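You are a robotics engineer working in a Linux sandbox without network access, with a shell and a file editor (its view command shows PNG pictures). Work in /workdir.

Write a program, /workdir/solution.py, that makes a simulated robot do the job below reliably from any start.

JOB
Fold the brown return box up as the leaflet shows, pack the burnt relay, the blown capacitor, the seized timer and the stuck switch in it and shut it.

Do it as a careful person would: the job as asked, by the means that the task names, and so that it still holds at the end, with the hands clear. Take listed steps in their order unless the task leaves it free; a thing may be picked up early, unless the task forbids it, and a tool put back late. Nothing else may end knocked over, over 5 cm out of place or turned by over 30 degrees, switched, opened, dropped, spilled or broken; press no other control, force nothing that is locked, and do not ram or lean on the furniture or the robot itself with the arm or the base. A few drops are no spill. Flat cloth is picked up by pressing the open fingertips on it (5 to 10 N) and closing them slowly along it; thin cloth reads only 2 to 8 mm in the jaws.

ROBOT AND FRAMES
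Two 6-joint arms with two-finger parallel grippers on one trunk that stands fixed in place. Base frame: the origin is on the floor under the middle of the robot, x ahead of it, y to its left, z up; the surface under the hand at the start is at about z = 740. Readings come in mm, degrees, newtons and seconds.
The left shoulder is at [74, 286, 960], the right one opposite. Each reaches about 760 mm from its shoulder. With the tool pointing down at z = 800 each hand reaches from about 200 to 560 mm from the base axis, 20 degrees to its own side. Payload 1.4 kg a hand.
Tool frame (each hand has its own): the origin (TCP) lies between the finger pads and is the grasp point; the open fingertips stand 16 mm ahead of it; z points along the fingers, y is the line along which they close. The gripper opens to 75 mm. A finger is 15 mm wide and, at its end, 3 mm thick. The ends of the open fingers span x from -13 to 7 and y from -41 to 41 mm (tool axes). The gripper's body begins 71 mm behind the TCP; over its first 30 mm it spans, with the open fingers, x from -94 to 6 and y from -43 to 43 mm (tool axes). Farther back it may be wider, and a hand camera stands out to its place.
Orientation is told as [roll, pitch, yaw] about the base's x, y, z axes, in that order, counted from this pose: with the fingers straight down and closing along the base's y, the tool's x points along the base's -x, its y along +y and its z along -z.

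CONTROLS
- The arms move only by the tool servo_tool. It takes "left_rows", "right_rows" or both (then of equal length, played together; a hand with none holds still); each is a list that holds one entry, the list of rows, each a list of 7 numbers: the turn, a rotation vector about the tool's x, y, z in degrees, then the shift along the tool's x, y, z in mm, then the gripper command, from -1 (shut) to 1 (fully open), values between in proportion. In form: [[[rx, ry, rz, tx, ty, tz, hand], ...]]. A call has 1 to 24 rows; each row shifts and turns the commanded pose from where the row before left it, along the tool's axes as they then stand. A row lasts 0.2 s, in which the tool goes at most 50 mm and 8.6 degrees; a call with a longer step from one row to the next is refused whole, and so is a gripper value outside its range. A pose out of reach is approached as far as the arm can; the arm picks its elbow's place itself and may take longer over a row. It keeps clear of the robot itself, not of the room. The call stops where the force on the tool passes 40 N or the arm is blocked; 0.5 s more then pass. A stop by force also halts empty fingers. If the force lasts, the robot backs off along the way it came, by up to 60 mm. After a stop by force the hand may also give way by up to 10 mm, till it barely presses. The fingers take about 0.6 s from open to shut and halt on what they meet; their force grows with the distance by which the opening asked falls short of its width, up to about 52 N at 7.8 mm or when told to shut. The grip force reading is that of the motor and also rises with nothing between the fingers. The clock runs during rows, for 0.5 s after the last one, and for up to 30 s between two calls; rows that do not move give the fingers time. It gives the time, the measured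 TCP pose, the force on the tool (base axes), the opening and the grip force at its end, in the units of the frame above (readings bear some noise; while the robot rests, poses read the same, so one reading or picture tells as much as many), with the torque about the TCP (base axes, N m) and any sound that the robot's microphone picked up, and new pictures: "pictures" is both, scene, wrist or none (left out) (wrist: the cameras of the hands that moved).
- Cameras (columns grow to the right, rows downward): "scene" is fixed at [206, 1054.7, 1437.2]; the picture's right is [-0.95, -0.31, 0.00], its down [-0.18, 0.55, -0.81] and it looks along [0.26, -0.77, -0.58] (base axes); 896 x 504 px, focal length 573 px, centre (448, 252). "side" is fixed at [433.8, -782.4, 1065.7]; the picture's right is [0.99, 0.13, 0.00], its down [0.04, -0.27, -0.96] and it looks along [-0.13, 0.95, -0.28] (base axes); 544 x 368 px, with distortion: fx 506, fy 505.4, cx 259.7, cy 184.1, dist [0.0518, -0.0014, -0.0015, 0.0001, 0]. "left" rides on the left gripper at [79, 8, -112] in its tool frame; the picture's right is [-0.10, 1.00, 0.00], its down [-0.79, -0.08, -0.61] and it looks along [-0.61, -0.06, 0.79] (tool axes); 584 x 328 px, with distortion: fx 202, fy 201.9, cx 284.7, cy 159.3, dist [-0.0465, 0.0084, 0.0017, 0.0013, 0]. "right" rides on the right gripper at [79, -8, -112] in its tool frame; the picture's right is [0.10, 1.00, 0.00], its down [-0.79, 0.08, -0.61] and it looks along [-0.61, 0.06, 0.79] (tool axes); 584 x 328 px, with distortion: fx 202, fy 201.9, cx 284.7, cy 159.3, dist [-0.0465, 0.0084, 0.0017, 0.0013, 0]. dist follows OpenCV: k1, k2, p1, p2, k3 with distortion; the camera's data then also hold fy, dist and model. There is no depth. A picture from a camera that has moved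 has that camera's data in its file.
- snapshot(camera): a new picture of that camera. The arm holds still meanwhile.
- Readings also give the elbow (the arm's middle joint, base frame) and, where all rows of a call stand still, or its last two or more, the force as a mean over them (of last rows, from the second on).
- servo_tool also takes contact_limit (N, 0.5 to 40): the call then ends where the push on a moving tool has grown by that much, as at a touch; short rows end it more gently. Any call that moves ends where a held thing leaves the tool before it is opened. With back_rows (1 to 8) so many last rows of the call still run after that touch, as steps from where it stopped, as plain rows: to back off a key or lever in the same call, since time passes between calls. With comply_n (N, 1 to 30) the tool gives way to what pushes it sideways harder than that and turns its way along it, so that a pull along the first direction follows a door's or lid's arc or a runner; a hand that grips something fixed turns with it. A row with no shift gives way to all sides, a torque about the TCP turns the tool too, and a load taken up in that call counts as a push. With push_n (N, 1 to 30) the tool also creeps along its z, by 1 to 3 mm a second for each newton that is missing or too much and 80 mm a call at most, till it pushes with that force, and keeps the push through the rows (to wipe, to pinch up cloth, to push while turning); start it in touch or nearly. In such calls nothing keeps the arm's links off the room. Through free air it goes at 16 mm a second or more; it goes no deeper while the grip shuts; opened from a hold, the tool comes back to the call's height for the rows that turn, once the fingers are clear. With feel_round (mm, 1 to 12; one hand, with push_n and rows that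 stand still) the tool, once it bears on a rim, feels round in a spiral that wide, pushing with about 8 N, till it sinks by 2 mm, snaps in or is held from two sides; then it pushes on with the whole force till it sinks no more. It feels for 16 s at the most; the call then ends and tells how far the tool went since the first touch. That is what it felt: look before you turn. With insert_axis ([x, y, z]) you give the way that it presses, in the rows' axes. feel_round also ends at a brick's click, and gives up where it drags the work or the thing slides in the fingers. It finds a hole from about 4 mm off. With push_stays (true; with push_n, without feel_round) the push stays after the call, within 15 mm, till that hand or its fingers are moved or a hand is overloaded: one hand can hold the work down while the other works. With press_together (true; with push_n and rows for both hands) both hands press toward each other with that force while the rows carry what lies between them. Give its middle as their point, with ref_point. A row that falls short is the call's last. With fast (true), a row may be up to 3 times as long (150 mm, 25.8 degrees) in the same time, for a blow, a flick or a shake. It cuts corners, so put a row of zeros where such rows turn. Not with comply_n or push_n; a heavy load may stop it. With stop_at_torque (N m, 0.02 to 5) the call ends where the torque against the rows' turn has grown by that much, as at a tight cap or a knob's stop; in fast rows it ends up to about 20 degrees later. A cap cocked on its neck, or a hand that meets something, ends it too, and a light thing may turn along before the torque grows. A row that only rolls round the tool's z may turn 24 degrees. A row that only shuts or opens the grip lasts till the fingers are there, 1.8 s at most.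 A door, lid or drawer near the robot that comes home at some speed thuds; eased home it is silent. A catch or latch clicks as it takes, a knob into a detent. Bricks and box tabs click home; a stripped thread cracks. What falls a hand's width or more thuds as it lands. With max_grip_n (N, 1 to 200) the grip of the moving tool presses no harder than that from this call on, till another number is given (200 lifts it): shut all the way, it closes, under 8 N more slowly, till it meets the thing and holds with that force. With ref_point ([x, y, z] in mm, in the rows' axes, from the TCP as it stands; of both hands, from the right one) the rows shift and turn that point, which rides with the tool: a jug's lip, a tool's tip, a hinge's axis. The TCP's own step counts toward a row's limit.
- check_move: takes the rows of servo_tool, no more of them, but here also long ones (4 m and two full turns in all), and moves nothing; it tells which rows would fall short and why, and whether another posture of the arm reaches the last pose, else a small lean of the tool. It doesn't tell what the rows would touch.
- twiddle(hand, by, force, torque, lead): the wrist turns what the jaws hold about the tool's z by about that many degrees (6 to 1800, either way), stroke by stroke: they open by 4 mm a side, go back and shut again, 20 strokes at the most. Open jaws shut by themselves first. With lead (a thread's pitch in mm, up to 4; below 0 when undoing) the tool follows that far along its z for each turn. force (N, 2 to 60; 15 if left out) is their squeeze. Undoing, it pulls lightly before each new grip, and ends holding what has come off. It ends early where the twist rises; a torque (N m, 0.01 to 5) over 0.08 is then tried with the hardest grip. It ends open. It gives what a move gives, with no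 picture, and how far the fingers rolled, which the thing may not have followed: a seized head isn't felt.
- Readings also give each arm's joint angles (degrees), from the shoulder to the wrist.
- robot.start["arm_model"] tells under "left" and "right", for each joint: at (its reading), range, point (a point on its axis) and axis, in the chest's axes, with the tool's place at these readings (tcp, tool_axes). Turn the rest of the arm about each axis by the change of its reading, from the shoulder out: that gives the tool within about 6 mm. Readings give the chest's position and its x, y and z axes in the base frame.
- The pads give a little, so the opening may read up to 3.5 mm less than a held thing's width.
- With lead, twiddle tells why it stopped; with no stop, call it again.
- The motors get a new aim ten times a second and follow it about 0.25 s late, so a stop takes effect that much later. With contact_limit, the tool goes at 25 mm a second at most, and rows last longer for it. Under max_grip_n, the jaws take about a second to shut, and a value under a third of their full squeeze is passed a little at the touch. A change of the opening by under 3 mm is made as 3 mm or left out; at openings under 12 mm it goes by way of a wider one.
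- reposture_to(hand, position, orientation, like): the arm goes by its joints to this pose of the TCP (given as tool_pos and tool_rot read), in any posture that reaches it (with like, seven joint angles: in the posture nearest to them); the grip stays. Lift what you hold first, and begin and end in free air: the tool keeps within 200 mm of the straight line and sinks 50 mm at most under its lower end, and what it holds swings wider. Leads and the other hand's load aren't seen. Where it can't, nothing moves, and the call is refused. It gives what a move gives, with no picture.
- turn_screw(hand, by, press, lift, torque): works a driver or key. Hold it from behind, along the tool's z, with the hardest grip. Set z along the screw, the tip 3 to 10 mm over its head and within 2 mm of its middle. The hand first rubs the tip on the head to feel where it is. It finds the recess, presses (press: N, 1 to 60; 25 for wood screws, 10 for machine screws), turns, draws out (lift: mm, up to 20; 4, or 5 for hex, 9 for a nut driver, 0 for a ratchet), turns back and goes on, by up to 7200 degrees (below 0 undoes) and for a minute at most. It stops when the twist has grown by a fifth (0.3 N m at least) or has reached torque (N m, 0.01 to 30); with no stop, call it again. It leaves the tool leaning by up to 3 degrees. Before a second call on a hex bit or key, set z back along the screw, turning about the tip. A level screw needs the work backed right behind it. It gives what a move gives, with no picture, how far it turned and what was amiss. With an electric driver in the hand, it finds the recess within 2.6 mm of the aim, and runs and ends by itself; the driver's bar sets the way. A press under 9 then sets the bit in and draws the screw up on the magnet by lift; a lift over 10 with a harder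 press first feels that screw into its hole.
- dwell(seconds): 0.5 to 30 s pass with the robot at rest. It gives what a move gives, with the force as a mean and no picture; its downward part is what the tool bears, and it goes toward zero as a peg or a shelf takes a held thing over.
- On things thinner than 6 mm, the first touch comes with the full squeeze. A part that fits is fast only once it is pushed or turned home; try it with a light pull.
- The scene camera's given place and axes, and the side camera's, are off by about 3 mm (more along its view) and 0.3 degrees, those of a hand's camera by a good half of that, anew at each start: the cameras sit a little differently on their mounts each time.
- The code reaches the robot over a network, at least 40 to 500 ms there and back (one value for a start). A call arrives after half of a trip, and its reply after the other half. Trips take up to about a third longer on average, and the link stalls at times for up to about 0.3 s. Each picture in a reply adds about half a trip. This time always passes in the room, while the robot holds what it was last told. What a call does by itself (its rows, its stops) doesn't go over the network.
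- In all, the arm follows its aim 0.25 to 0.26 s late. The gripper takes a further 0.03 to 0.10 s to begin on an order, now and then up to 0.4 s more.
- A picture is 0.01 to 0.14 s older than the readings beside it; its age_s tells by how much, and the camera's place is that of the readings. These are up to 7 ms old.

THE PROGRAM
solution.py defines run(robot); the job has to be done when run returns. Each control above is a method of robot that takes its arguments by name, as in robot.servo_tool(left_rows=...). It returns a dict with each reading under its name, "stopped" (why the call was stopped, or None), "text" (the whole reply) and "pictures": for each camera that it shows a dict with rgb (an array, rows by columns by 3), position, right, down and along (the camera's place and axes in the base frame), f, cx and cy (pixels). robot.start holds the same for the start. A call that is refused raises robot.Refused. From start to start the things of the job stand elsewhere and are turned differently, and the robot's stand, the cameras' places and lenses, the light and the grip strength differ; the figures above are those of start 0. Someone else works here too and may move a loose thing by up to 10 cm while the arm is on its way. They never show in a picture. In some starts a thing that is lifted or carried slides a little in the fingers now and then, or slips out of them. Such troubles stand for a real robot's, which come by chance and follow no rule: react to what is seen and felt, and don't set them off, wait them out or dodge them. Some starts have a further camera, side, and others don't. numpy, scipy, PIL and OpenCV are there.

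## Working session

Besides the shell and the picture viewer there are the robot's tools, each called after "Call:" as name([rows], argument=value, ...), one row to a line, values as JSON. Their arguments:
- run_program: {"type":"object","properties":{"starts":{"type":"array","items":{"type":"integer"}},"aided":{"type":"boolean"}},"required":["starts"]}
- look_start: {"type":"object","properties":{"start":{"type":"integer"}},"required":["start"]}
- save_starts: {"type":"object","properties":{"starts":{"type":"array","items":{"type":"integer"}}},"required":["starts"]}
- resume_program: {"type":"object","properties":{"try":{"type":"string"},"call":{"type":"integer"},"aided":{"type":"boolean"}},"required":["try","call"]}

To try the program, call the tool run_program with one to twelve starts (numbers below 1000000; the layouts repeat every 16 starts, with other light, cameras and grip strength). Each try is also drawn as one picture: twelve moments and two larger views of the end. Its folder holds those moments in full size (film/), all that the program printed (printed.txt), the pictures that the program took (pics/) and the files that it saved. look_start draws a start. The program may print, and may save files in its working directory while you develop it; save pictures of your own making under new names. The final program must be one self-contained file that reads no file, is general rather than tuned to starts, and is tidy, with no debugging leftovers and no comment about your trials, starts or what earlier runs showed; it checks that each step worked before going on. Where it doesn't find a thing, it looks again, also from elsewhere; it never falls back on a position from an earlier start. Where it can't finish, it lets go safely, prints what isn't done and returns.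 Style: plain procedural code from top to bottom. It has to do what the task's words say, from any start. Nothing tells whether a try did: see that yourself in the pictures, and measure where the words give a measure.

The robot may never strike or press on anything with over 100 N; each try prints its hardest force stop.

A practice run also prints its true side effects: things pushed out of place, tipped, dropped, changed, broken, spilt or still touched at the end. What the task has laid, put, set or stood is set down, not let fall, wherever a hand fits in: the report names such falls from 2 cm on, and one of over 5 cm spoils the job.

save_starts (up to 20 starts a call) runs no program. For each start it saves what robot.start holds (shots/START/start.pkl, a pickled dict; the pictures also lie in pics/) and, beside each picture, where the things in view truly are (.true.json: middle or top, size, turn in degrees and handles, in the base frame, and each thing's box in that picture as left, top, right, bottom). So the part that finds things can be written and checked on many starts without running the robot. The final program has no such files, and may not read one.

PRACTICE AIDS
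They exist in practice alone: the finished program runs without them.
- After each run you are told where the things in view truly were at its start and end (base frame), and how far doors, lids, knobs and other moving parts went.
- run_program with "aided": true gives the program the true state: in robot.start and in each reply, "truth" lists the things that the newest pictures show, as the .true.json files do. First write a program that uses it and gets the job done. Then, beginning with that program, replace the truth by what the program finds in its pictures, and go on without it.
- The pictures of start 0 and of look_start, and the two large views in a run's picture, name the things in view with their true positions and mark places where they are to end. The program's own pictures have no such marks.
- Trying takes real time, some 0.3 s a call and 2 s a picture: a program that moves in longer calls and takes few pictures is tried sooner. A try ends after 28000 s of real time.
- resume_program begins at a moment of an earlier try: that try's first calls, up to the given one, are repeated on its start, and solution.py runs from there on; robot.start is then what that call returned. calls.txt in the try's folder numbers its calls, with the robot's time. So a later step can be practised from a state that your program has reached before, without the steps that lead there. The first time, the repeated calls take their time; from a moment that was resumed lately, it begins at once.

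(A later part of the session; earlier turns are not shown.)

Call:
run_program(starts=[130,131,140,149], aided=true)

```text
start 130: the program ran to its end; ended at 608 s after 277 calls; force stops 0; side effects: none; picture: runs/056_start130/film.png
truly, at the start (base frame, mm): brown return box middle [365.0, 168.0, 741.0], turned -93.0 degrees; burnt relay middle [273.0, -108.0, 750.0], turned -148.0 degrees; brown return box inside top [366.0, 168.0, 743.0], turned -93.0 degrees; blown capacitor middle [329.0, -195.0, 750.0], turned -169.0 degrees; seized timer middle [500.0, -142.0, 751.0], turned 125.0 degrees; stuck switch middle [399.0, -243.0, 750.0], turned 108.0 degrees; brown return box right front ear middle [252.0, 57.0, 741.0], turned to -0.0 degrees (shut 90.0, open 0.0); brown return box right side middle [359.0, 52.0, 741.0], turned to 0.0 degrees (shut 90.0, open 0.0); brown return box front wall middle [258.0, 173.0, 741.0], turned to -0.0 degrees (shut 90.0, open 0.0); brown return box wall top middle [231.0, 174.0, 741.0], turned to -0.0 degrees (shut 90.0, open 0.0); brown return box inner wall middle [203.0, 175.0, 741.0], turned to 0.0 degrees (shut 90.0, open 0.0); brown return box right back ear middle [465.0, 47.0, 741.0], turned to 0.0 degrees (shut 90.0, open 0.0); brown return box back wall middle [471.0, 163.0, 741.0], turned to -0.0 degrees (shut 90.0, open 0.0); brown return box left front ear middle [263.0, 289.0, 741.0], turned to -0.0 degrees (shut 90.0, open 0.0); brown return box left side middle [370.0, 284.0, 741.0], turned to 0.0 degrees (shut 90.0, open 0.0); brown return box right lid wing middle [570.0, 52.0, 741.0], turned to 0.0 degrees (shut 90.0, open 0.0)
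truly, at the end (base frame, mm): brown return box middle [379.0, -165.0, 741.0], turned 1.0 degrees; burnt relay middle [620.0, -334.0, 750.0], turned -90.0 degrees; brown return box inside top [379.0, -164.0, 743.0], turned 1.0 degrees; blown capacitor middle [548.0, -332.0, 750.0], turned 180.0 degrees; seized timer middle [614.0, -259.0, 751.0], turned 1.0 degrees; stuck switch middle [549.0, -259.0, 750.0], turned 1.0 degrees; brown return box left front ear middle [316.0, -246.0, 768.0], turned to 87.9 degrees (shut 90.0, open 0.0); brown return box wall top middle [381.0, -278.0, 783.0], turned to 37.8 degrees (shut 90.0, open 0.0); brown return box inner wall middle [381.0, -256.0, 795.0], turned to 70.9 degrees (shut 90.0, open 0.0); brown return box front wall middle [381.0, -263.0, 761.0], turned to 50.4 degrees (shut 90.0, open 0.0); brown return box left side middle [286.0, -167.0, 766.0], turned to 85.4 degrees (shut 90.0, open 0.0); brown return box right front ear middle [444.0, -244.0, 768.0], turned to 86.7 degrees (shut 90.0, open 0.0); brown return box lid flap middle [375.0, 138.0, 755.0], turned to 1.1 degrees (shut 90.0, open 0.0); brown return box left back ear middle [312.0, -87.0, 768.0], turned to 88.3 degrees (shut 90.0, open 0.0); brown return box right side middle [472.0, -164.0, 766.0], turned to 86.2 degrees (shut 90.0, open 0.0); leaflet middle [590.0, 549.0, 873.0], turned -99.0 degrees
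truly, parts that move: brown return box right front ear turns from 90 (shut) to 0 (open) degrees: -0 at the start, -77.9 to 166.8 on the way, 86.7 at the end; brown return box right side turns from 90 (shut) to 0 (open) degrees: 0 at the start, 0 to 161.3 on the way, 86.2 at the end; brown return box front wall turns from 90 (shut) to 0 (open) degrees: -0 at the start, -0 to 91.1 on the way, 50.4 at the end; brown return box wall top turns from 90 (shut) to 0 (open) degrees: -0 at the start, -0.1 to 68.3 on the way, 37.8 at the end; brown return box inner wall turns from 90 (shut) to 0 (open) degrees: 0 at the start, 0 to 119.2 on the way, 70.9 at the end; brown return box right back ear turns from 90 (shut) to 0 (open) degrees: 0 at the start, -77.9 to 172 on the way, 87.3 at the end; brown return box back wall turns from 90 (shut) to 0 (open) degrees: -0 at the start, -0 to 23.8 on the way, 4.3 at the end; brown return box left front ear turns from 90 (shut) to 0 (open) degrees: -0 at the start, -75.8 to 172 on the way, 87.9 at the end
Trouble when trying to fold the front wall: the tabs did not click into their slots.
Trouble when trying to fold the front wall: the box was lost from sight.
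Not done: fold the front wall, bend the back wall, fold the right wing, fold the left wing, fold the flap, rai
0:0/0s 1:0/148s 2:63/33s 3:80/19s 4:91/51s 5:122/26s 6:138/33s 7:153/32s 8:168/34s 9:183/32s 10:198/196s FAILED  real 2580

start 131: the program ran to its end; ended at 622 s after 329 calls; force stops 0; side effects: none; picture: runs/056_start131/film.png
truly, at the start (base frame, mm): brown return box middle [396.0, 269.0, 741.0], turned -72.0 degrees; burnt relay middle [429.0, -23.0, 750.0], turned 74.0 degrees; brown return box inside top [397.0, 269.0, 743.0], turned -72.0 degrees; blown capacitor middle [494.0, -51.0, 750.0], turned -79.0 degrees; seized timer middle [365.0, -216.0, 751.0], turned 179.0 degrees; stuck switch middle [517.0, 78.0, 750.0], turned -93.0 degrees; brown return box front wall middle [294.0, 236.0, 741.0], turned to -0.0 degrees (shut 90.0, open 0.0); brown return box wall top middle [268.0, 228.0, 741.0], turned to -0.0 degrees (shut 90.0, open 0.0); brown return box right front ear middle [328.0, 125.0, 741.0], turned to -0.0 degrees (shut 90.0, open 0.0); brown return box inner wall middle [242.0, 220.0, 741.0], turned to -0.0 degrees (shut 90.0, open 0.0); brown return box right side middle [431.0, 158.0, 741.0], turned to 0.0 degrees (shut 90.0, open 0.0); brown return box left front ear middle [258.0, 347.0, 741.0], turned to -0.0 degrees (shut 90.0, open 0.0); brown return box left side middle [360.0, 379.0, 741.0], turned to 0.0 degrees (shut 90.0, open 0.0); brown return box back wall middle [497.0, 301.0, 741.0], turned to -0.0 degrees (shut 90.0, open 0.0); brown return box right back ear middle [531.0, 190.0, 741.0], turned to 0.0 degrees (shut 90.0, open 0.0); brown return box left back ear middle [461.0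, 411.0, 741.0], turned to 0.0 degrees (shut 90.0, open 0.0)
truly, at the end (base frame, mm): brown return box middle [307.0, -27.0, 741.0], turned -88.0 degrees; burnt relay middle [625.0, -334.0, 750.0], turned 1.0 degrees; brown return box inside top [308.0, -27.0, 743.0], turned -88.0 degrees; blown capacitor middle [621.0, -259.0, 750.0], turned -179.0 degrees; seized timer middle [563.0, -259.0, 751.0], turned -180.0 degrees; stuck switch middle [549.0, -334.0, 750.0], turned -179.0 degrees; brown return box right side middle [309.0, -118.0, 766.0], turned to 91.3 degrees (shut 90.0, open 0.0); brown return box right front ear middle [230.0, -91.0, 765.0], turned to 89.6 degrees (shut 90.0, open 0.0); brown return box left side middle [304.0, 65.0, 766.0], turned to 89.7 degrees (shut 90.0, open 0.0); brown return box left front ear middle [226.0, 33.0, 766.0], turned to 89.6 degrees (shut 90.0, open 0.0); brown return box right back ear middle [389.0, -88.0, 765.0], turned to 84.7 degrees (shut 90.0, open 0.0); brown return box wall top middle [228.0, -29.0, 790.0], turned to 94.1 degrees (shut 90.0, open 0.0); brown return box front wall middle [225.0, -29.0, 766.0], turned to 89.4 degrees (shut 90.0, open 0.0); brown return box inner wall middle [232.0, -29.0, 766.0], turned to 85.0 degrees (shut 90.0, open 0.0)
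truly, parts that move: brown return box front wall turns from 90 (shut) to 0 (open) degrees: -0 at the start, -0 to 90.7 on the way, 89.4 at the end; brown return box wall top turns from 90 (shut) to 0 (open) degrees: -0 at the start, -0.1 to 97.8 on the way, 94.1 at the end; brown return box right front ear turns from 90 (shut) to 0 (open) degrees: -0 at the start, -78.9 to 172 on the way, 89.6 at the end; brown return box inner wall turns from 90 (shut) to 0 (open) degrees: -0 at the start, -0 to 110.8 on the way, 85 at the end; brown return box right side turns from 90 (shut) to 0 (open) degrees: 0 at the start, 0 to 161.5 on the way, 91.3 at the end; brown return box left front ear turns from 90 (shut) to 0 (open) degrees: -0 at the start, -78.9 to 172 on the way, 89.6 at the end; brown return box left side turns from 90 (shut) to 0 (open) degrees: 0 at the start, 0 to 161.4 on the way, 89.7 at the end; brown return box back wall turns from 90 (shut) to 0 (open) degrees: -0 at the start, -0 to 53.7 on the way, 13 at the end
Trouble when trying to fold the right wing: the right wing does not stand.
Trouble when trying to fold the right wing: the right wing does not stand.
Not done: fold the right wing, fold the left wing, fold the flap, raise the back wall, pack the parts, shut th
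0:0/0s 1:0/123s 2:61/28s 3:77/18s 4:88/77s 5:131/41s 6:156/34s 7:173/32s 8:188/30s 9:203/30s 10:218/95s 11:267/18s 12:277/84s FAILED  real 2522

start 140: the program ran to its end; ended at 891 s after 491 calls; force stops 0; side effects: none; picture: runs/056_start140/film.png
truly, at the start (base frame, mm): brown return box middle [482.0, 32.0, 741.0], turned -162.0 degrees; burnt relay middle [267.0, -26.0, 750.0], turned 99.0 degrees; brown return box inside top [483.0, 30.0, 743.0], turned -162.0 degrees; blown capacitor middle [252.0, -307.0, 750.0], turned 177.0 degrees; seized timer middle [395.0, -328.0, 751.0], turned 80.0 degrees; stuck switch middle [311.0, -240.0, 750.0], turned 14.0 degrees; brown return box inner wall middle [433.0, 186.0, 741.0], turned to 0.0 degrees (shut 90.0, open 0.0); brown return box right lid wing middle [446.0, -201.0, 741.0], turned to 0.0 degrees (shut 90.0, open 0.0); brown return box right back ear middle [404.0, -104.0, 741.0], turned to 0.0 degrees (shut 90.0, open 0.0); brown return box wall top middle [442.0, 160.0, 741.0], turned to -0.0 degrees (shut 90.0, open 0.0); brown return box right front ear middle [339.0, 99.0, 741.0], turned to -0.0 degrees (shut 90.0, open 0.0); brown return box front wall middle [450.0, 133.0, 741.0], turned to -0.0 degrees (shut 90.0, open 0.0); leaflet middle [641.0, 500.0, 873.0], turned -79.0 degrees; brown return box lid middle [545.0, -165.0, 741.0], turned to 0.0 degrees (shut 90.0, open 0.0); brown return box right side middle [372.0, -3.0, 741.0], turned to 0.0 degrees (shut 90.0, open 0.0); brown return box lid flap middle [575.0, -257.0, 741.0], turned to 0.0 degrees (shut 90.0, open 0.0)
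truly, at the end (base frame, mm): brown return box middle [309.0, -40.0, 741.0], turned -91.0 degrees; burnt relay middle [611.0, -328.0, 750.0], turned -5.0 degrees; brown return box inside top [311.0, -40.0, 743.0], turned -91.0 degrees; blown capacitor middle [556.0, -330.0, 750.0], turned -93.0 degrees; seized timer middle [545.0, -260.0, 751.0], turned -5.0 degrees; stuck switch middle [619.0, -257.0, 750.0], turned -3.0 degrees; brown return box right side middle [307.0, -131.0, 766.0], turned to 91.3 degrees (shut 90.0, open 0.0); brown return box right front ear middle [230.0, -100.0, 765.0], turned to 89.6 degrees (shut 90.0, open 0.0); brown return box right back ear middle [388.0, -105.0, 765.0], turned to 85.3 degrees (shut 90.0, open 0.0); brown return box wall top middle [231.0, -38.0, 791.0], turned to 81.1 degrees (shut 90.0, open 0.0); brown return box inner wall middle [235.0, -38.0, 767.0], turned to 98.0 degrees (shut 90.0, open 0.0); brown return box front wall middle [228.0, -38.0, 766.0], turned to 89.5 degrees (shut 90.0, open 0.0); brown return box left side middle [312.0, 52.0, 766.0], turned to 89.7 degrees (shut 90.0, open 0.0); brown return box right lid wing middle [510.0, -131.0, 790.0], turned to 90.9 degrees (shut 90.0, open 0.0); brown return box left front ear middle [233.0, 24.0, 766.0], turned to 89.6 degrees (shut 90.0, open 0.0); leaflet middle [641.0, 500.0, 873.0], turned -79.0 degrees
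truly, parts that move: brown return box inner wall turns from 90 (shut) to 0 (open) degrees: 0 at the start, 0 to 110.8 on the way, 98 at the end; brown return box right lid wing turns from 90 (shut) to 0 (open) degrees: 0 at the start, 0 to 172 on the way, 90.9 at the end; brown return box right back ear turns from 90 (shut) to 0 (open) degrees: 0 at the start, -78.9 to 167.4 on the way, 85.3 at the end; brown return box wall top turns from 90 (shut) to 0 (open) degrees: -0 at the start, -0 to 98.6 on the way, 81.1 at the end; brown return box right front ear turns from 90 (shut) to 0 (open) degrees: -0 at the start, -78.9 to 172 on the way, 89.6 at the end; brown return box front wall turns from 90 (shut) to 0 (open) degrees: -0 at the start, -0.1 to 90.6 on the way, 89.5 at the end; brown return box lid turns from 90 (shut) to 0 (open) degrees: 0 at the start, -1.3 to 0.2 on the way, -0.7 at the end; brown return box right side turns from 90 (shut) to 0 (open) degrees: 0 at the start, 0 to 161.2 on the way, 91.3 at the end
Trouble when trying to clear the table: the blank would not go into place.
Trouble when trying to fold the left wing: the left wing does not stand.
Trouble when trying to fold the left wing: the left wing does not stand.
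Not done: fold the left wing, fold the flap, raise the back wall, pack the parts, shut the lid.
0:0/0s 1:0/389s 2:223/32s 3:240/18s 4:251/49s 5:282/48s 6:312/30s 7:327/30s 8:342/31s 9:357/32s 10:372/101s 11:422/19s 12:433/42s 13:458/59s FAILED  real 3461

start 149: the program ran to its end; ended at 382 s after 203 calls; force stops 0; side effects: none; picture: runs/056_start149/film.png
truly, at the start (base frame, mm): brown return box middle [414.0, 271.0, 741.0], turned 53.0 degrees; burnt relay middle [538.0, -138.0, 750.0], turned -152.0 degrees; brown return box inside top [413.0, 272.0, 743.0], turned 53.0 degrees; blown capacitor middle [316.0, -166.0, 750.0], turned 126.0 degrees; seized timer middle [339.0, 56.0, 751.0], turned 178.0 degrees; stuck switch middle [296.0, -6.0, 750.0], turned -161.0 degrees; brown return box left side middle [345.0, 178.0, 741.0], turned to 0.0 degrees (shut 90.0, open 0.0); brown return box left front ear middle [431.0, 114.0, 741.0], turned to -0.0 degrees (shut 90.0, open 0.0); brown return box left back ear middle [260.0, 241.0, 741.0], turned to 0.0 degrees (shut 90.0, open 0.0); brown return box front wall middle [499.0, 208.0, 741.0], turned to -0.0 degrees (shut 90.0, open 0.0); brown return box back wall middle [329.0, 334.0, 741.0], turned to -0.0 degrees (shut 90.0, open 0.0); brown return box wall top middle [522.0, 191.0, 741.0], turned to -0.0 degrees (shut 90.0, open 0.0); brown return box inner wall middle [544.0, 175.0, 741.0], turned to 0.0 degrees (shut 90.0, open 0.0); brown return box left lid wing middle [182.0, 311.0, 741.0], turned to 0.0 degrees (shut 90.0, open 0.0); brown return box right side middle [483.0, 364.0, 741.0], turned to 0.0 degrees (shut 90.0, open 0.0); brown return box lid middle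 [247.0, 394.0, 741.0], turned to 0.0 degrees (shut 90.0, open 0.0)
truly, at the end (base frame, mm): brown return box middle [396.0, -24.0, 742.0], turned -87.0 degrees; burnt relay middle [537.0, -269.0, 750.0], turned -179.0 degrees; brown return box inside top [397.0, -24.0, 743.0], turned -87.0 degrees; blown capacitor middle [627.0, -265.0, 750.0], turned -3.0 degrees; seized timer middle [535.0, -332.0, 751.0], turned 179.0 degrees; stuck switch middle [591.0, -333.0, 750.0], turned -176.0 degrees; brown return box right front ear middle [294.0, -145.0, 742.0], turned to 0.0 degrees (shut 90.0, open 0.0); brown return box right side middle [401.0, -140.0, 742.0], turned to -0.0 degrees (shut 90.0, open 0.0); brown return box left front ear middle [283.0, 87.0, 742.0], turned to 0.1 degrees (shut 90.0, open 0.0); brown return box left side middle [390.0, 92.0, 741.0], turned to -0.0 degrees (shut 90.0, open 0.0); brown return box inner wall middle [234.0, -32.0, 742.0], turned to 0.0 degrees (shut 90.0, open 0.0); brown return box wall top middle [262.0, -30.0, 742.0], turned to 0.0 degrees (shut 90.0, open 0.0); brown return box front wall middle [289.0, -29.0, 742.0], turned to 0.0 degrees (shut 90.0, open 0.0); brown return box right back ear middle [507.0, -135.0, 742.0], turned to 0.0 degrees (shut 90.0, open 0.0)
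truly, parts that move: brown return box left side turns from 90 (shut) to 0 (open) degrees: 0 at the start, 0 to 0 on the way, -0 at the end; brown return box left front ear turns from 90 (shut) to 0 (open) degrees: -0 at the start, -0 to 0.1 on the way, 0.1 at the end; brown return box left back ear turns from 90 (shut) to 0 (open) degrees: 0 at the start, 0 to 0.1 on the way, 0.1 at the end; brown return box front wall turns from 90 (shut) to 0 (open) degrees: -0 at the start, -0 to -0 on the way, 0 at the end; brown return box back wall turns from 90 (shut) to 0 (open) degrees: -0 at the start, -0 to -0 on the way, -0 at the end; brown return box wall top turns from 90 (shut) to 0 (open) degrees: -0 at the start, -0 to -0 on the way, 0 at the end; brown return box inner wall turns from 90 (shut) to 0 (open) degrees: 0 at the start, 0 to 0 on the way, 0 at the end; brown return box left lid wing turns from 90 (shut) to 0 (open) degrees: 0 at the start, 0 to 0 on the way, 0 at the end
Trouble when trying to bend the left side: the left side did not bend.
Trouble when trying to bend the left side: the left side did not bend.
Not done: bend the left side, bend the right side, raise the left side, raise the right side, fold in the righ
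0:0/0s 1:0/249s 2:124/124s FAILED  real 1572
```

```bash
cd /workdir; ls -ld --time-style=full-iso runs/05[5-9]* runs/05[5-9]*/shot00[1-9].pkl | head -20
```

```text
drwxr-xr-x 4 agent agent   4096 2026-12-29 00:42:18.147365736 +0000 runs/055_start104
drwxr-xr-x 4 agent agent   4096 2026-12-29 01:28:02.003466022 +0000 runs/056_start130
-rw-r--r-- 1 agent agent 580962 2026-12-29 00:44:35.749124370 +0000 runs/056_start130/shot003.pkl
-rw-r--r-- 1 agent agent 580962 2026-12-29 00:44:54.614281325 +0000 runs/056_start130/shot005.pkl
drwxr-xr-x 4 agent agent   4096 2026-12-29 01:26:58.839463714 +0000 runs/056_start131
-rw-r--r-- 1 agent agent 581002 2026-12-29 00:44:42.921814732 +0000 runs/056_start131/shot003.pkl
-rw-r--r-- 1 agent agent 581002 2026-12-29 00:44:53.401470658 +0000 runs/056_start131/shot005.pkl
drwxr-xr-x 4 agent agent   4096 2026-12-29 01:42:49.031498442 +0000 runs/056_start140
-rw-r--r-- 1 agent agent 580915 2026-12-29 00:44:28.566227068 +0000 runs/056_start140/shot003.pkl
-rw-r--r-- 1 agent agent 580915 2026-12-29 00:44:39.102186880 +0000 runs/056_start140/shot005.pkl
drwxr-xr-x 4 agent agent   4096 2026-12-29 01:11:06.999428925 +0000 runs/056_start149
-rw-r--r-- 1 agent agent 580992 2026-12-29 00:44:40.523986765 +0000 runs/056_start149/shot003.pkl
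-rw-r--r-- 1 agent agent 580992 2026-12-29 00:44:49.679371275 +0000 runs/056_start149/shot005.pkl
```

```bash
cd /workdir; head -3 runs/055_start104/log.txt | cut -c1-200; ./lg 055 319 420
```

```text
===== 6 fold in the right front ear after call 211
212 870/357 poise>go_both r9 L(-44,24,63) e(-2,-1,0) F(-1,1,0) o0 R(111,-108,80) e(-2,2,4) F(0,1,1) o50 
213     poise>look left TRUE LS=90 RFe=-35 LBe=-40 BW=2 RS=86 LFe=-40 RBe=-35 box(387,-6,741,2 t0)
319 r: WT=90 FW=89 IW=90 RFe=90 LS=90 box(380,-173,741,82) |   box(379,-169,739,84) 0.98
===== 11 bend the back wall after call 319
323 r:  box(380,-173,741,82) |  LS=95 box(378,-165,744,84) 0.98
324 take_wall R(-93,35,27) e(3,1,1) F(0,0,1) o40
325 grip R(-93,34,26) e(3,0,0) F(-1,-1,1) o2
326 rock R(-95,77,53) e(-5,-21,31) F(-1,1,10) o2 LS=91 LBe=88 LFe=90 BW=55 IW=90 WT=90 FW=89 RBe=87 RFe=90 box(376,-139,810,80 t55)
327 rock R(-89,37,27) e(2,2,-1) F(-1,1,0) o2 LS=91 LBe=87 LFe=90 BW=18 IW=90 WT=90 FW=89 RBe=85 RFe=90 RS=89 box(375,-172,742,80 t1)
329 r: BW=18 box(375,-172,741,80) |  BW=16 LS=97 box(371,-167,744,82) 0.94
===== 12 fold the right wing after call 329
331 r:  box(375,-172,741,80) |   box(379,-173,742,82) 0.90
332 take_wall R(92,0,27) e(1,2,3) F(1,1,0) o40
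333 grip R(91,-2,24) e(0,0,0) F(-1,0,1) o2
334 slide R(-76,40,27) e(-1,-1,-1) F(2,1,-1) o2
336 r: RS=91 box(319,-38,741,-3) |   box(309,-33,742,-1) 0.96
338 l:  box(319,-38,741,-3) |   box(320,-43,742,-2) 0.98
339 r:  box(319,-38,741,-3) |   box(316,-43,739,-3) 1.00
340 get_under R(151,218,2) e(-4,2,15) F(-2,-5,4)
341 get_under R(115,220,5) e(3,2,-1) F(0,0,0)
342 pin L(-24,204,6) e(30,43,72) F(0,0,15)
343 fold_on_lid R(117,221,3) e(4,6,1) F(-1,0,-1)
344 sweep R(112,222,12) e(19,0,-26) F(3,2,-5)
345 sweep R(96,223,25) e(23,1,-25) F(2,5,-5)
346 sweep R(87,223,27) e(34,2,-19) F(6,0,0)
347 sweep R(81,222,27) e(39,6,-12) F(7,-4,-1)
348 sweep R(71,222,27) e(42,12,-6) F(6,1,1)
349 sweep R(66,222,22) e(27,15,7) F(5,-2,3)
350 sweep R(66,222,22) e(27,16,8) F(6,-1,3)
351 sweep R(65,222,22) e(27,16,8) F(4,1,3)
352 sweep R(65,222,22) e(24,14,6) F(5,-1,3)
353 sweep R(65,222,22) e(26,16,7) F(5,0,2)
354 sweep R(58,221,7) e(7,38,34) F(6,-1,11)
355 sweep R(103,219,98) e(-1,-1,-6) F(1,-3,-2)
357 r: RW=92 box(319,-37,741,-4) |  RW=88 box(318,-44,739,-2) 0.97
##### Trouble when trying to fold the right wing: the right wing does not stand.
361 s:  box(319,-37,741,-4) | LOCATE scene True  box(315,-54,740,-4) 
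363 l:  box(319,-37,741,-4) |   box(320,-38,743,-3) 0.96
364 r:  box(319,-37,741,-4) |   box(317,-43,739,-3) 1.00
365 get_under R(153,214,3) e(-1,6,15) F(1,-1,5)
366 get_under R(114,220,8) e(2,2,1) F(0,1,0)
367 pin L(-23,202,4) e(35,49,70) F(0,0,13)
368 sweep R(97,226,38) e(2,2,-2) F(0,2,0)
369 sweep R(72,221,35) e(8,4,-3) F(0,3,0)
370 sweep R(60,221,28) e(7,7,6) F(2,-2,2)
371 sweep R(50,220,9) e(-8,35,35) F(1,1,8)
372 sweep R(111,220,100) e(0,0,-5) F(1,-1,-2)
374 r: RW=96 box(318,-37,741,-4) |  RW=93 box(320,-42,739,-2) 0.90
===== 13 fold the left wing after call 374
376 r:  box(318,-37,741,-4) |   box(321,-40,740,-2) 0.99
377 l:  box(318,-37,741,-4) |   box(322,-41,741,-3) 0.93
378 get_under L(-158,213,4) e(-5,1,19) F(-1,-1,4)
379 get_under L(-120,216,12) e(-8,-2,4) F(1,4,0)
380 pin R(10,200,0) e(-32,37,57) F(0,-1,14)
381 fold_on_lid L(-127,217,5) e(-15,4,0) F(-3,-2,0)
382 sweep L(-116,219,32) e(-14,-4,-11) F(-1,-1,-2)
383 sweep L(-89,211,37) e(-8,-2,0) F(0,0,-1)
384 sweep L(-67,214,33) e(-8,-2,2) F(0,0,0)
385 sweep L(-59,201,2) e(1,18,35) F(-2,-2,8)
386 sweep L(-117,215,103) e(-3,-4,-4) F(1,3,-1)
388 l:  box(316,-40,741,-3) |   box(320,-43,741,-1) 0.94
##### Trouble when trying to fold the left wing: the left wing does not stand.
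391 s:  box(316,-40,741,-3) | LOCATE scene True  box(313,-56,740,-3) 
393 r:  box(316,-40,741,-3) |   box(319,-41,738,-2) 0.99
394 l:  box(316,-40,741,-3) |   box(320,-41,741,-2) 0.96
395 get_under L(-153,213,4) e(-3,2,19) F(-1,-1,3)
396 get_under L(-120,218,14) e(-8,0,5) F(-1,0,1)
397 pin R(18,201,0) e(-27,29,59) F(1,-2,16)
398 fold_on_lid L(-127,217,5) e(-15,4,1) F(-1,-2,0)
399 sweep L(-114,219,35) e(-13,-4,-8) F(-1,2,-1)
400 sweep L(-86,208,35) e(-6,-3,-3) F(0,-1,0)
401 sweep L(-64,211,28) e(-5,-2,1) F(-2,-5,-1)
402 sweep L(-59,199,3) e(4,22,36) F(-1,0,8)
403 sweep L(-115,218,102) e(-2,-3,-5) F(-2,-1,-1)
405 l:  box(314,-43,741,-2) |   box(316,-46,741,-0) 0.98
##### Trouble when trying to fold the left wing: the left wing does not stand.
##### Not done: fold the left wing, fold the flap, raise the back wall, pack the parts, shut the lid.
##### 6:211/30s 7:226/30s 8:241/30s 9:256/30s 10:271/94s 11:319/18s 12:329/79s 13:374/57s FAILED  real 2771
```

```bash
cd /workdir; ./lg 056_start131 288 420; ./lg 056_start140 444 520
```

```text
288 l:  box(310,-29,741,1) |   box(308,-40,745,2) 0.98
289 r:  box(310,-29,741,1) |   box(313,-33,738,2) 0.92
290 get_under R(155,216,2) e(0,5,16) F(1,-4,5)
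291 get_under R(115,220,8) e(3,3,2) F(1,1,0)
292 pin L(-12,199,8) e(36,42,66) F(0,-1,15)
293 fold_on_lid R(120,221,2) e(8,7,0) F(0,-2,-1)
294 sweep R(114,222,14) e(18,0,-24) F(2,1,-6)
295 sweep R(96,221,29) e(26,-1,-24) F(3,2,-5)
296 sweep R(81,219,30) e(28,4,-6) F(5,-3,-1)
297 sweep R(73,219,28) e(31,6,2) F(5,-2,0)
298 sweep R(67,219,24) e(24,9,8) F(4,0,2)
299 sweep R(67,219,25) e(20,7,7) F(4,-2,1)
300 sweep R(67,219,24) e(19,6,7) F(3,-1,1)
301 sweep R(68,219,25) e(17,5,6) F(3,-1,2)
302 sweep R(67,219,24) e(20,7,7) F(2,1,2)
303 sweep R(67,219,24) e(17,6,6) F(3,-3,2)
304 sweep R(67,219,24) e(19,7,7) F(3,1,2)
305 sweep R(67,219,24) e(19,7,7) F(3,-1,2)
306 sweep R(67,219,24) e(20,7,7) F(4,-1,2)
307 sweep R(66,219,24) e(22,9,8) F(3,0,1)
308 sweep R(56,218,5) e(5,34,33) F(3,0,7)
309 sweep R(107,220,103) e(1,0,-2) F(0,0,0)
311 r: RW=91 box(307,-27,741,2) |  RW=88 box(308,-33,738,2) 0.99
##### Trouble when trying to fold the right wing: the right wing does not stand.
314 s:  box(307,-27,741,2) | LOCATE scene True IW=90 box(312,-26,740,-2) 
316 l:  box(307,-27,741,2) |   box(308,-18,743,-2) 0.96
317 r:  box(307,-27,741,2) |   box(316,-18,738,-1) 0.99
318 get_under R(153,214,2) e(0,3,15) F(1,-3,4)
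319 get_under R(113,221,12) e(0,3,5) F(0,0,0)
320 pin L(-15,193,8) e(33,40,67) F(0,2,14)
321 sweep R(90,225,44) e(1,1,1) F(0,-1,-1)
322 sweep R(57,220,45) e(2,3,5) F(0,-3,0)
323 sweep R(51,202,1) e(-7,18,29) F(2,-5,7)
324 sweep R(110,220,105) e(0,0,0) F(0,2,-1)
326 r: RW=73 box(307,-27,741,2) |  RW=74 box(311,-25,738,-0) 0.96
##### Trouble when trying to fold the right wing: the right wing does not stand.
##### Not done: fold the right wing, fold the left wing, fold the flap, raise the back wall, pack the parts, shut the lid.
##### 0:0/0s 1:0/123s 2:61/28s 3:77/18s 4:88/77s 5:131/41s 6:156/34s 7:173/32s 8:188/30s 9:203/30s 10:218/95s 11:267/18s 12:277/84s FAILED  real 2522

444 r:  box(311,-37,741,-1) |  WT=88 box(312,-44,743,-2) 1.00
445 get_under R(153,218,4) e(-1,2,17) F(0,-1,4)
446 get_under R(117,219,7) e(4,0,-1) F(0,1,0)
447 pin L(-32,202,-1) e(32,41,71) F(0,1,14)
448 fold_on_lid R(119,219,5) e(6,4,1) F(1,1,2)
449 sweep R(114,218,14) e(19,-3,-26) F(2,5,-7)
450 sweep R(94,219,31) e(25,-3,-27) F(2,1,-5)
451 sweep R(82,219,31) e(25,5,-5) F(5,-3,0)
452 sweep R(77,219,30) e(33,6,-1) F(6,-3,3)
453 sweep R(66,219,29) e(29,12,6) F(6,-2,2)
454 sweep R(63,218,26) e(24,14,10) F(5,0,4)
455 sweep R(51,218,7) e(0,35,32) F(1,2,8)
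456 sweep R(109,219,102) e(3,-1,-5) F(1,-1,-2)
458 r: RW=91 box(311,-37,741,-1) |  WT=88 RW=91 box(312,-43,743,-0) 0.93
===== 13 fold the left wing after call 458
460 r:  box(311,-37,741,-1) |  WT=88 box(312,-43,743,-0) 0.91
461 l:  box(311,-37,741,-1) |  WT=88 RW=96 box(318,-37,738,-0) 0.91
462 get_under L(-157,213,2) e(-4,2,16) F(-1,-1,4)
463 get_under L(-121,218,10) e(-9,0,4) F(0,1,-1)
464 pin R(23,196,6) e(-25,33,57) F(2,-2,15)
465 fold_on_lid L(-120,215,8) e(-8,2,6) F(0,1,0)
466 sweep L(-98,219,40) e(-7,-3,-4) F(-1,-3,0)
467 sweep L(-69,216,45) e(-6,0,5) F(1,2,1)
468 sweep L(-49,213,29) e(-7,-1,2) F(-1,-2,0)
469 sweep L(-53,202,3) e(4,18,36) F(-2,-3,9)
470 sweep L(-110,215,102) e(-3,-4,-2) F(1,4,0)
472 l: BW=13 box(310,-39,741,-1) |  WT=88 BW=14 box(316,-36,739,-1) 0.94
##### Trouble when trying to fold the left wing: the left wing does not stand.
475 s:  box(310,-39,741,-1) | LOCATE scene True FW=85 WT=88 IW=89 box(314,-46,741,-1) 
477 r:  box(310,-39,741,-1) |  WT=88 box(310,-43,742,-1) 0.91
478 l:  box(310,-39,741,-1) |  WT=88 box(317,-40,738,-1) 0.97
479 get_under L(-155,217,2) e(-4,3,17) F(-2,-5,4)
480 get_under L(-120,217,9) e(-8,-1,3) F(1,1,0)
481 pin R(20,195,6) e(-26,27,58) F(-1,4,14)
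482 fold_on_lid L(-121,215,7) e(-8,1,5) F(-1,1,1)
483 sweep L(-99,219,41) e(-7,-3,-2) F(0,1,-1)
484 sweep L(-68,216,46) e(-5,1,5) F(0,-1,0)
485 sweep L(-48,213,31) e(-6,0,3) F(2,5,0)
486 sweep L(-52,202,3) e(4,19,37) F(-3,-4,7)
487 sweep L(-111,217,102) e(-3,-3,-3) F(0,-1,-1)
489 l:  box(309,-40,741,-1) |  WT=88 box(315,-39,739,-0) 0.96
##### Trouble when trying to fold the left wing: the left wing does not stand.
##### Not done: fold the left wing, fold the flap, raise the back wall, pack the parts, shut the lid.
##### 0:0/0s 1:0/389s 2:223/32s 3:240/18s 4:251/49s 5:282/48s 6:312/30s 7:327/30s 8:342/31s 9:357/32s 10:372/101s 11:422/19s 12:433/42s 13:458/59s FAILED  real 3461
```

```bash
cd /workdir; ./lg 056_start130 198 262 | cut -c1-190; ./lg 056_start131 235 267 | cut -c1-170
```

```text
===== 10 fold the front wall after call 198
201 r:  box(397,2,741,9) |  LBe=96 RS=96 box(402,-5,742,7) 0.92
202 take_wall R(91,-1,28) e(-4,2,6) F(0,0,1) o40
203 grip R(91,-3,25) e(-4,0,3) F(0,-1,0) o2
204 slide R(168,52,26) e(-4,4,0) F(-1,2,0) o2
205 settle R(172,46,27) e(-4,2,-1) F(0,1,-2) o2
207 r:  box(378,-169,741,90) |  RS=92 box(381,-163,739,89) 0.96
209 r:  box(378,-169,741,90) |   box(376,-172,740,89) 0.95
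210 take_wall R(-92,-35,29) e(1,6,3) F(0,-1,1) o40
211 grip R(-91,-36,29) e(2,5,3) F(0,0,2) o2
212 rock R(-91,-76,55) e(13,11,11) F(-1,2,6) o2 LS=88 LFe=88 LBe=89 FW=53 RFe=85 BW=4 RS=86 RBe=88 box(376,-203,807,91 t53)
213 rock R(-91,-34,30) e(1,1,2) F(-1,-2,0) o2 LS=88 LFe=88 LBe=89 FW=23 RFe=85 BW=4 RS=86 RBe=88 box(380,-170,742,89 t0)
217 l: LS=86 FW=23 box(380,-170,741,89) |   box(380,-167,740,88) 0.95
218 pin L(-4,25,-1) e(32,-60,86) F(0,2,18)
219 r:  box(380,-170,741,89) |   box(387,-167,742,88) 0.90
220 get_under R(2,-211,3) e(3,3,13) F(2,-4,4)
221 get_under R(-1,-166,10) e(0,2,-1) F(0,-1,-1)
222 roll_front R(-1,-109,85) e(0,-5,-4) F(2,-3,0) IW=4 WT=5 BW=4 FW=70 LBe=89 RBe=88 LS=86 RFe=87 LFe=88 RS=86 box(380,-170,741,89 t0)
223 roll_front R(0,-62,43) e(-1,-13,14) F(0,-4,10) o44 IW=52 WT=51 FW=91 RFe=101 BW=4 LBe=89 LFe=102 RBe=88 LS=85 RS=85 box(380,-170,741,89 t0)
224 roll_front R(1,-63,26) e(2,-6,12) F(1,-1,6) o44 IW=60 WT=65 FW=91 RFe=94 LFe=94 BW=4 LBe=89 RBe=88 LS=87 RS=87 box(380,-170,741,89 t0)
225 roll_front R(1,-63,18) e(2,-6,12) F(0,-1,5) o44 IW=64 FW=91 WT=66 RFe=94 LFe=94 BW=4 LBe=89 RBe=88 LS=87 RS=87 box(380,-170,741,89 t0)
226 roll_front R(1,-69,17) e(0,-8,3) F(0,0,1) o38 IW=76 FW=89 WT=66 RFe=90 LFe=91 BW=4 LBe=89 RBe=88 LS=87 RS=87 box(380,-170,741,89 t0)
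!! ['stopped in row 2 (right hand): the held thing left the tool
227 roll_front L(-10,24,-4) e(39,-58,85) F(-1,3,18) IW=75 FW=89 WT=66 RFe=90 LFe=90 BW=4 LBe=89 RBe=88 LS=87 RS=87 box(380,-170,741,89 t0)
228 roll_front R(2,-71,18) e(1,-6,4) F(2,-2,3) o29 IW=82 FW=91 WT=68 RFe=93 LFe=93 BW=4 LBe=89 RBe=88 LS=88 RS=88 box(380,-170,741,89 t0)
229 roll_front R(1,-74,18) e(1,-7,4) F(1,0,0) o26 IW=86 FW=90 WT=68 RFe=92 LFe=92 BW=4 LBe=89 RBe=88 LS=88 RS=88 box(380,-170,742,89 t0)
!! ['stopped in row 2 (right hand): the held thing left the tool
230 roll_front L(-8,23,-4) e(39,-58,84) F(-2,3,19) IW=86 FW=90 WT=68 RFe=91 LFe=91 BW=4 LBe=89 RBe=88 LS=88 RS=88 box(380,-170,741,89 t0)
231 roll_front R(1,-77,18) e(0,-7,4) F(0,-1,1) o20 IW=94 FW=90 WT=68 RFe=91 LFe=91 BW=4 LBe=89 RBe=88 LS=88 RS=88 box(380,-170,742,89 t0)
!! ['stopped in row 2 (right hand): the held thing left the tool
232 roll_front L(-6,22,-4) e(39,-58,85) F(0,2,19) IW=94 FW=90 WT=68 RFe=91 LFe=91 BW=4 LBe=89 RBe=88 LS=88 RS=88 box(380,-170,741,89 t0)
233 roll_front R(1,-78,18) e(0,-7,4) F(1,-1,0) o15 IW=102 FW=90 WT=68 RFe=90 LFe=90 BW=4 LBe=89 RBe=88 LS=88 RS=88 box(380,-169,742,89 t0)
!! ['stopped in row 2 (right hand): the held thing left the tool
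234 roll_front L(-5,21,-4) e(40,-57,86) F(0,2,19) IW=102 FW=89 WT=68 RFe=90 LFe=90 BW=4 RBe=88 LBe=89 RS=88 LS=88 box(380,-169,741,89 t0)
235 roll_front R(1,-81,18) e(0,-6,4) F(0,0,0) o9 IW=111 FW=90 WT=68 RFe=90 LFe=90 BW=4 RBe=88 LBe=89 RS=88 LS=88 box(380,-169,742,89 t0)
!! ['stopped in row 2 (right hand): the held thing left the tool
236 roll_front L(-3,21,-4) e(40,-58,86) F(-1,2,19) IW=112 FW=90 WT=68 RFe=90 LFe=90 BW=4 RBe=88 LBe=89 RS=88 LS=88 box(380,-169,741,89 t0)
237 grip R(1,-80,18) e(0,0,0) F(-1,0,0) o9
240 seat_tabs R(2,-80,28) e(0,4,-3) F(-2,1,0) o22 IW=100 FW=88 WT=58 RFe=90 LFe=90 LBe=89 RS=88 RBe=88 LS=88 BW=4 box(381,-174,746,89 t3)
241 grip R(1,-82,29) e(-1,2,-1) F(3,2,0) o8
242 seat_tabs R(1,-85,0) e(15,6,28) F(0,0,16) o9 FW=90 IW=116 WT=63 RFe=90 LFe=90 LBe=89 RBe=88 RS=88 LS=88 BW=4 box(381,-171,741,88 t0)
243 seat_tabs R(2,-84,2) e(0,3,2) F(-1,-1,2) o22 FW=89 IW=106 WT=57 RFe=90 LFe=90 LBe=89 RS=88 RBe=88 BW=4 LS=88 box(382,-177,741,88 t0)
244 seat_tabs R(-1,-82,19) e(-2,1,-5) F(-1,1,1) o22 FW=89 IW=107 WT=56 RFe=90 LFe=90 LBe=89 RBe=88 RS=88 LS=88 BW=6 box(379,-178,749,88 t6)
245 grip R(0,-82,20) e(-2,1,-4) F(1,0,-1) o9
246 seat_tabs R(-3,-84,-1) e(16,7,45) F(0,-2,30) o9 FW=90 IW=118 WT=61 RFe=90 LFe=90 LBe=89 RBe=88 RS=88 BW=4 LS=88 box(378,-172,741,88 t0)
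247 seat_tabs R(-2,-85,1) e(0,0,2) F(1,0,1) o21 FW=89 IW=109 WT=56 RFe=90 LFe=90 LBe=89 RBe=88 RS=88 BW=4 LS=88 box(378,-177,741,88 t0)
248 seat_tabs R(40,-79,24) e(-1,2,1) F(-3,0,0) o21 FW=89 IW=110 WT=56 RFe=90 LFe=90 LS=88 LBe=89 RS=88 BW=6 RBe=88 box(420,-174,756,88 t7)
249 grip R(41,-80,25) e(-1,1,1) F(-1,0,0) o9
250 seat_tabs R(35,-81,-1) e(19,8,49) F(-1,0,25) o9 FW=90 IW=119 WT=61 RFe=90 LFe=90 LBe=89 LS=88 RS=88 BW=5 RBe=88 box(416,-170,741,88 t0)
251 seat_tabs R(36,-81,1) e(1,1,2) F(1,0,2) o22 FW=89 IW=107 WT=56 RFe=90 LFe=90 LBe=89 LS=88 RS=88 BW=4 RBe=88 box(416,-176,741,88 t0)
252 seat_tabs R(-37,-81,23) e(3,1,-1) F(2,0,0) o22 FW=89 IW=108 WT=55 RFe=90 LFe=90 RBe=88 RS=88 LS=88 BW=6 LBe=89 box(345,-175,754,87 t6)
253 grip R(-39,-81,22) e(1,0,-1) F(1,0,1) o9
254 seat_tabs R(-42,-84,0) e(10,5,29) F(0,-1,23) o9 FW=90 IW=119 WT=61 RFe=90 LFe=90 RBe=88 RS=88 LS=88 BW=5 LBe=89 box(339,-170,741,88 t0)
255 seat_tabs R(-43,-84,1) e(0,1,1) F(1,0,1) o22 FW=89 IW=108 WT=55 RFe=90 LFe=90 RBe=88 RS=88 LS=88 BW=4 LBe=89 box(338,-176,741,88 t0)
##### Trouble when trying to fold the front wall: the tabs did not click into their slots.
260 s: FW=90 IW=115 WT=54 RFe=90 RS=89 LS=89 box(249,-366,900,56 t15) | LOCATE scene False WT=90 IW=90 box(386,-174,740,88) 
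261 go R(-84,18,211) e(2,-3,1) F(-2,-1,0) o74
!! ['heard: thud']
262 r: IW=71 WT=38 RS=86 RFe=87 LS=86 FW=50 box(300,-153,741,91) | LOCATE right True FW=93 WT=90 IW=90 box(301,-158,740,91) 
237 l: FW=21 box(383,-166,742,91) |   box(377,-173,747,91) 0.85
238 pin L(-4,26,0) e(36,-65,87) F(0,0,19)
239 r:  box(382,-166,741,91) |   box(387,-162,741,91) 0.89
240 get_under R(1,-211,8) e(2,-1,18) F(3,-5,5)
241 get_under R(-1,-170,16) e(0,-2,0) F(3,-3,-1)
242 roll_front R(-2,-112,91) e(-1,-8,-3) F(-1,-3,2) IW=5 WT=6 FW=68 LBe=85 RBe=85 LS=86 RS=86 LFe=87 RFe=87 box(382,-166,741,91 t0)
243 roll_front R(-3,-65,42) e(-3,-16,9) F(-3,-4,5) o44 IW=28 WT=76 FW=91 RFe=96 LFe=96 LBe=85 RBe=85 LS=88 RS=88 box(383,-166,741,91 t0)
244 roll_front R(-2,-66,31) e(0,-9,12) F(0,-1,4) o44 IW=27 WT=92 FW=91 RFe=94 LFe=94 LBe=85 RBe=85 LS=90 RS=90 box(383,-166,741,91 t0)
245 roll_front R(-2,-65,23) e(-1,-9,14) F(-2,-1,5) o44 IW=28 WT=98 FW=91 RFe=93 LFe=93 LBe=85 RBe=85 LS=90 RS=90 box(383,-166,741,91 t0)
246 roll_front R(-1,-66,15) e(2,-8,12) F(-4,-2,6) o45 IW=34 FW=91 WT=98 RFe=93 LFe=93 LBe=85 RBe=85 LS=90 RS=90 box(383,-166,741,91 t0)
247 roll_front R(-1,-70,14) e(-2,-9,-4) F(0,0,1) o36 IW=44 FW=90 WT=98 RFe=92 LFe=92 LBe=85 RBe=85 LS=90 RS=90 box(382,-166,742,91 t0)
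!! ['stopped in row 2 (right hand): the held thing left the tool
248 roll_front L(-14,15,6) e(34,-62,83) F(1,1,19) IW=44 FW=90 WT=98 RFe=90 LFe=90 LBe=85 RBe=85 LS=90 RS=90 box(382,-166,741,91 t0)
249 roll_front R(-1,-73,14) e(-2,-9,-4) F(1,0,0) o31 IW=50 FW=90 WT=98 RFe=90 LFe=90 LBe=85 RBe=85 LS=90 RS=90 box(382,-166,742,91 t0)
!! ['stopped in row 2 (right hand): the held thing left the tool
250 roll_front L(-13,14,6) e(35,-61,83) F(0,0,18) IW=50 FW=90 WT=98 RFe=90 LFe=90 RBe=85 LBe=85 RS=90 LS=90 box(382,-166,741,91 t0)
251 roll_front R(-1,-75,14) e(-2,-9,-4) F(1,0,1) o26 IW=57 FW=90 WT=98 RFe=90 LFe=90 LBe=85 RBe=85 RS=90 LS=90 box(382,-166,742,91 t0)
!! ['stopped in row 2 (right hand): the held thing left the tool
252 roll_front L(-13,13,5) e(35,-62,84) F(0,1,19) IW=57 FW=90 WT=98 RFe=90 LFe=90 RBe=85 LBe=85 RS=90 LS=90 box(382,-165,741,91 t0)
253 roll_front R(-1,-76,14) e(-2,-7,-4) F(0,-2,2) o22 IW=67 FW=89 WT=93 RFe=90 LFe=90 RBe=85 LBe=85 RS=90 LS=90 box(382,-165,741,91 t0)
254 roll_front R(-1,-77,15) e(-1,-5,-4) F(1,-3,-2) o19 IW=79 FW=90 WT=84 RFe=90 LFe=90 RBe=85 LBe=85 RS=89 LS=90 box(382,-165,741,91 t0)
255 roll_front R(-1,-80,15) e(-1,-5,-3) F(1,-2,-2) o13 IW=104 FW=90 WT=70 RFe=90 LFe=90 RBe=85 LBe=85 RS=89 LS=90 box(382,-165,741,91 t0)
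256 grip R(-1,-82,15) e(-1,-7,-3) F(-1,-3,-2) o9
259 seat_tabs R(-3,-82,29) e(-1,0,-3) F(0,0,1) o22 WT=70 IW=108 FW=90 RFe=90 LFe=90 LBe=85 RBe=85 LS=90 RS=88 box(382,-165,741,91 t0)
260 grip R(-4,-83,29) e(-2,-1,-2) F(1,0,1) o9
261 seat_tabs R(-1,-84,1) e(18,4,29) F(0,1,18) o9 FW=90 IW=98 WT=82 RFe=90 LFe=90 LBe=85 RBe=84 LS=90 RS=89 box(384,-165,741,91 t0)
!! ['heard: click, click']
262 seat_tabs R(1,-83,2) e(0,0,1) F(-2,1,0) o22 FW=90 IW=97 WT=82 RFe=90 LFe=90 LBe=85 RBe=84 LS=90 RS=89 box(385,-165,741,91 t0)
263 seat_tabs R(0,-79,77) e(1,1,-1) F(1,1,0) o40 WT=82 IW=97 FW=90 RFe=90 LFe=90 LBe=85 RBe=84 LS=90 RS=89 box(385,-165,741,91 t0)
264 settle R(-1,-80,72) e(1,2,0) F(3,1,-1) o40
265 seat_tabs R(-16,-78,47) e(40,-8,43) F(2,1,27) o40 WT=94 IW=85 FW=90 LFe=90 RFe=90 LBe=85 RBe=84 LS=90 RS=90 box(385,-165,741,91 t0)
266 seat_tabs R(-2,-79,80) e(-2,1,-25) F(-1,0,0) o40 WT=94 IW=85 FW=89 LFe=90 RFe=90 LBe=85 RBe=84 LS=90 RS=90 box(385,-165,741,91 t0)
!! ['right hand out of reach, : row 6 (row 6: the arm would meet the other arm; short by 7.0 mm and 0.0 degrees)']
267 r: WT=94 IW=85 FW=89 LFe=90 LS=90 RS=90 box(385,-165,741,91) |  IW=90 box(385,-168,736,92) 0.97
===== 11 bend the back wall after call 267
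```

```bash
cd /workdir; grep -E "^(76|210) " runs/054_start104/log.txt | cut -c1-40;  grep -E "^(74|75) " runs/050_start104/log.txt | cut -c1-40; ./lg 056_start149 124 150 | cut -c1-170; for s in 130 131 140; do echo; ./lg 056_start$s | grep -A24 "== 2 bend" | grep -E "lift_edge|pin|===" | cut -c1-100| head -16; done
```

```text
76 8/148 poise>go_both r18 L(-117,23,49)
210 775/355 raise_side>go r6 L(24,-22,10
74 464/142 clear_table>push_blank r9 R(1
75 468/144 clear_table>push_blank r5 R(1
124 s:  box(396,-22,742,3) | LOCATE scene True  box(397,-24,741,3) 
===== 2 bend the left side after call 124
126 l:  box(396,-22,742,3) |   box(393,-27,741,3) 0.96
127 pin L(-116,20,5) e(33,28,59) F(-3,0,23)
128 r:  box(396,-23,741,3) |   box(400,-16,739,3) 0.86
129 lift_edge R(121,-1,10) e(-4,3,9) F(-1,1,6) o70
130 lift_edge R(101,1,11) e(22,1,3) F(6,0,4) o71
131 lift_edge R(44,5,97) e(1,0,2) F(1,-4,0) o70
132 lift_edge R(107,1,118) e(-1,1,0) F(0,2,0) o70
133 bend_side R(124,2,62) e(-1,2,3) F(0,-1,1) o70
134 lift_edge R(124,-2,9) e(-2,3,8) F(-1,1,5) o70
135 lift_edge R(101,-1,11) e(22,0,3) F(5,-1,4) o71
136 lift_edge R(42,5,97) e(-1,-1,2) F(2,-4,0) o70
137 lift_edge R(107,0,117) e(0,0,-1) F(-1,4,0) o70
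138 bend_side R(124,1,63) e(-1,1,3) F(0,0,1) o70
139 lift_edge R(123,-2,9) e(-2,2,8) F(1,1,7) o70
140 lift_edge R(101,0,11) e(22,0,3) F(6,-2,4) o71
141 lift_edge R(44,4,95) e(1,-1,1) F(3,-4,0) o70
142 lift_edge R(106,1,118) e(-1,0,0) F(0,5,0) o70
143 bend_side R(124,2,64) e(-1,1,5) F(0,0,1) o70
144 lift_edge R(124,-2,9) e(-1,3,9) F(0,0,7) o70
145 lift_edge R(101,0,11) e(22,1,3) F(5,-1,4) o71
146 lift_edge R(43,4,98) e(0,-2,3) F(1,-1,0) o70
147 lift_edge R(107,0,116) e(0,-1,-2) F(-1,4,0) o70
148 bend_side R(123,2,64) e(-2,1,5) F(-1,2,0) o70
149 lift_edge R(124,-3,9) e(-2,2,8) F(-1,-1,6) o70
150 lift_edge R(101,-1,11) e(22,0,3) F(6,2,4) o71


Traceback (most recent call last):
  File "/workdir/./lg", line 21, in <module>
    if mode!='brief' or uns or not g or float(g[1])<0.8: print(head,'|',' '.join(l.split()[:3]) if 'LOCATE' in l else 'failed' if 'failed' in l else '',' '.join(f'{k}={v}' for k,v in bad.items()),b,g[1] if g else '')
                                                               ^^^^
NameError: name 'head' is not defined
Traceback (most recent call last):
  File "/workdir/./lg", line 21, in <module>
    if mode!='brief' or uns or not g or float(g[1])<0.8: print(head,'|',' '.join(l.split()[:3]) if 'LOCATE' in l else 'failed' if 'failed' in l else '',' '.join(f'{k}={v}' for k,v in bad.items()),b,g[1] if g else '')
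                                                               ^^^^
NameError: name 'head' is not defined
Traceback (most recent call last):
  File "/workdir/./lg", line 21, in <module>
    if mode!='brief' or uns or not g or float(g[1])<0.8: print(head,'|',' '.join(l.split()[:3]) if 'LOCATE' in l else 'failed' if 'failed' in l else '',' '.join(f'{k}={v}' for k,v in bad.items()),b,g[1] if g else '')
                                                               ^^^^
NameError: name 'head' is not defined
```

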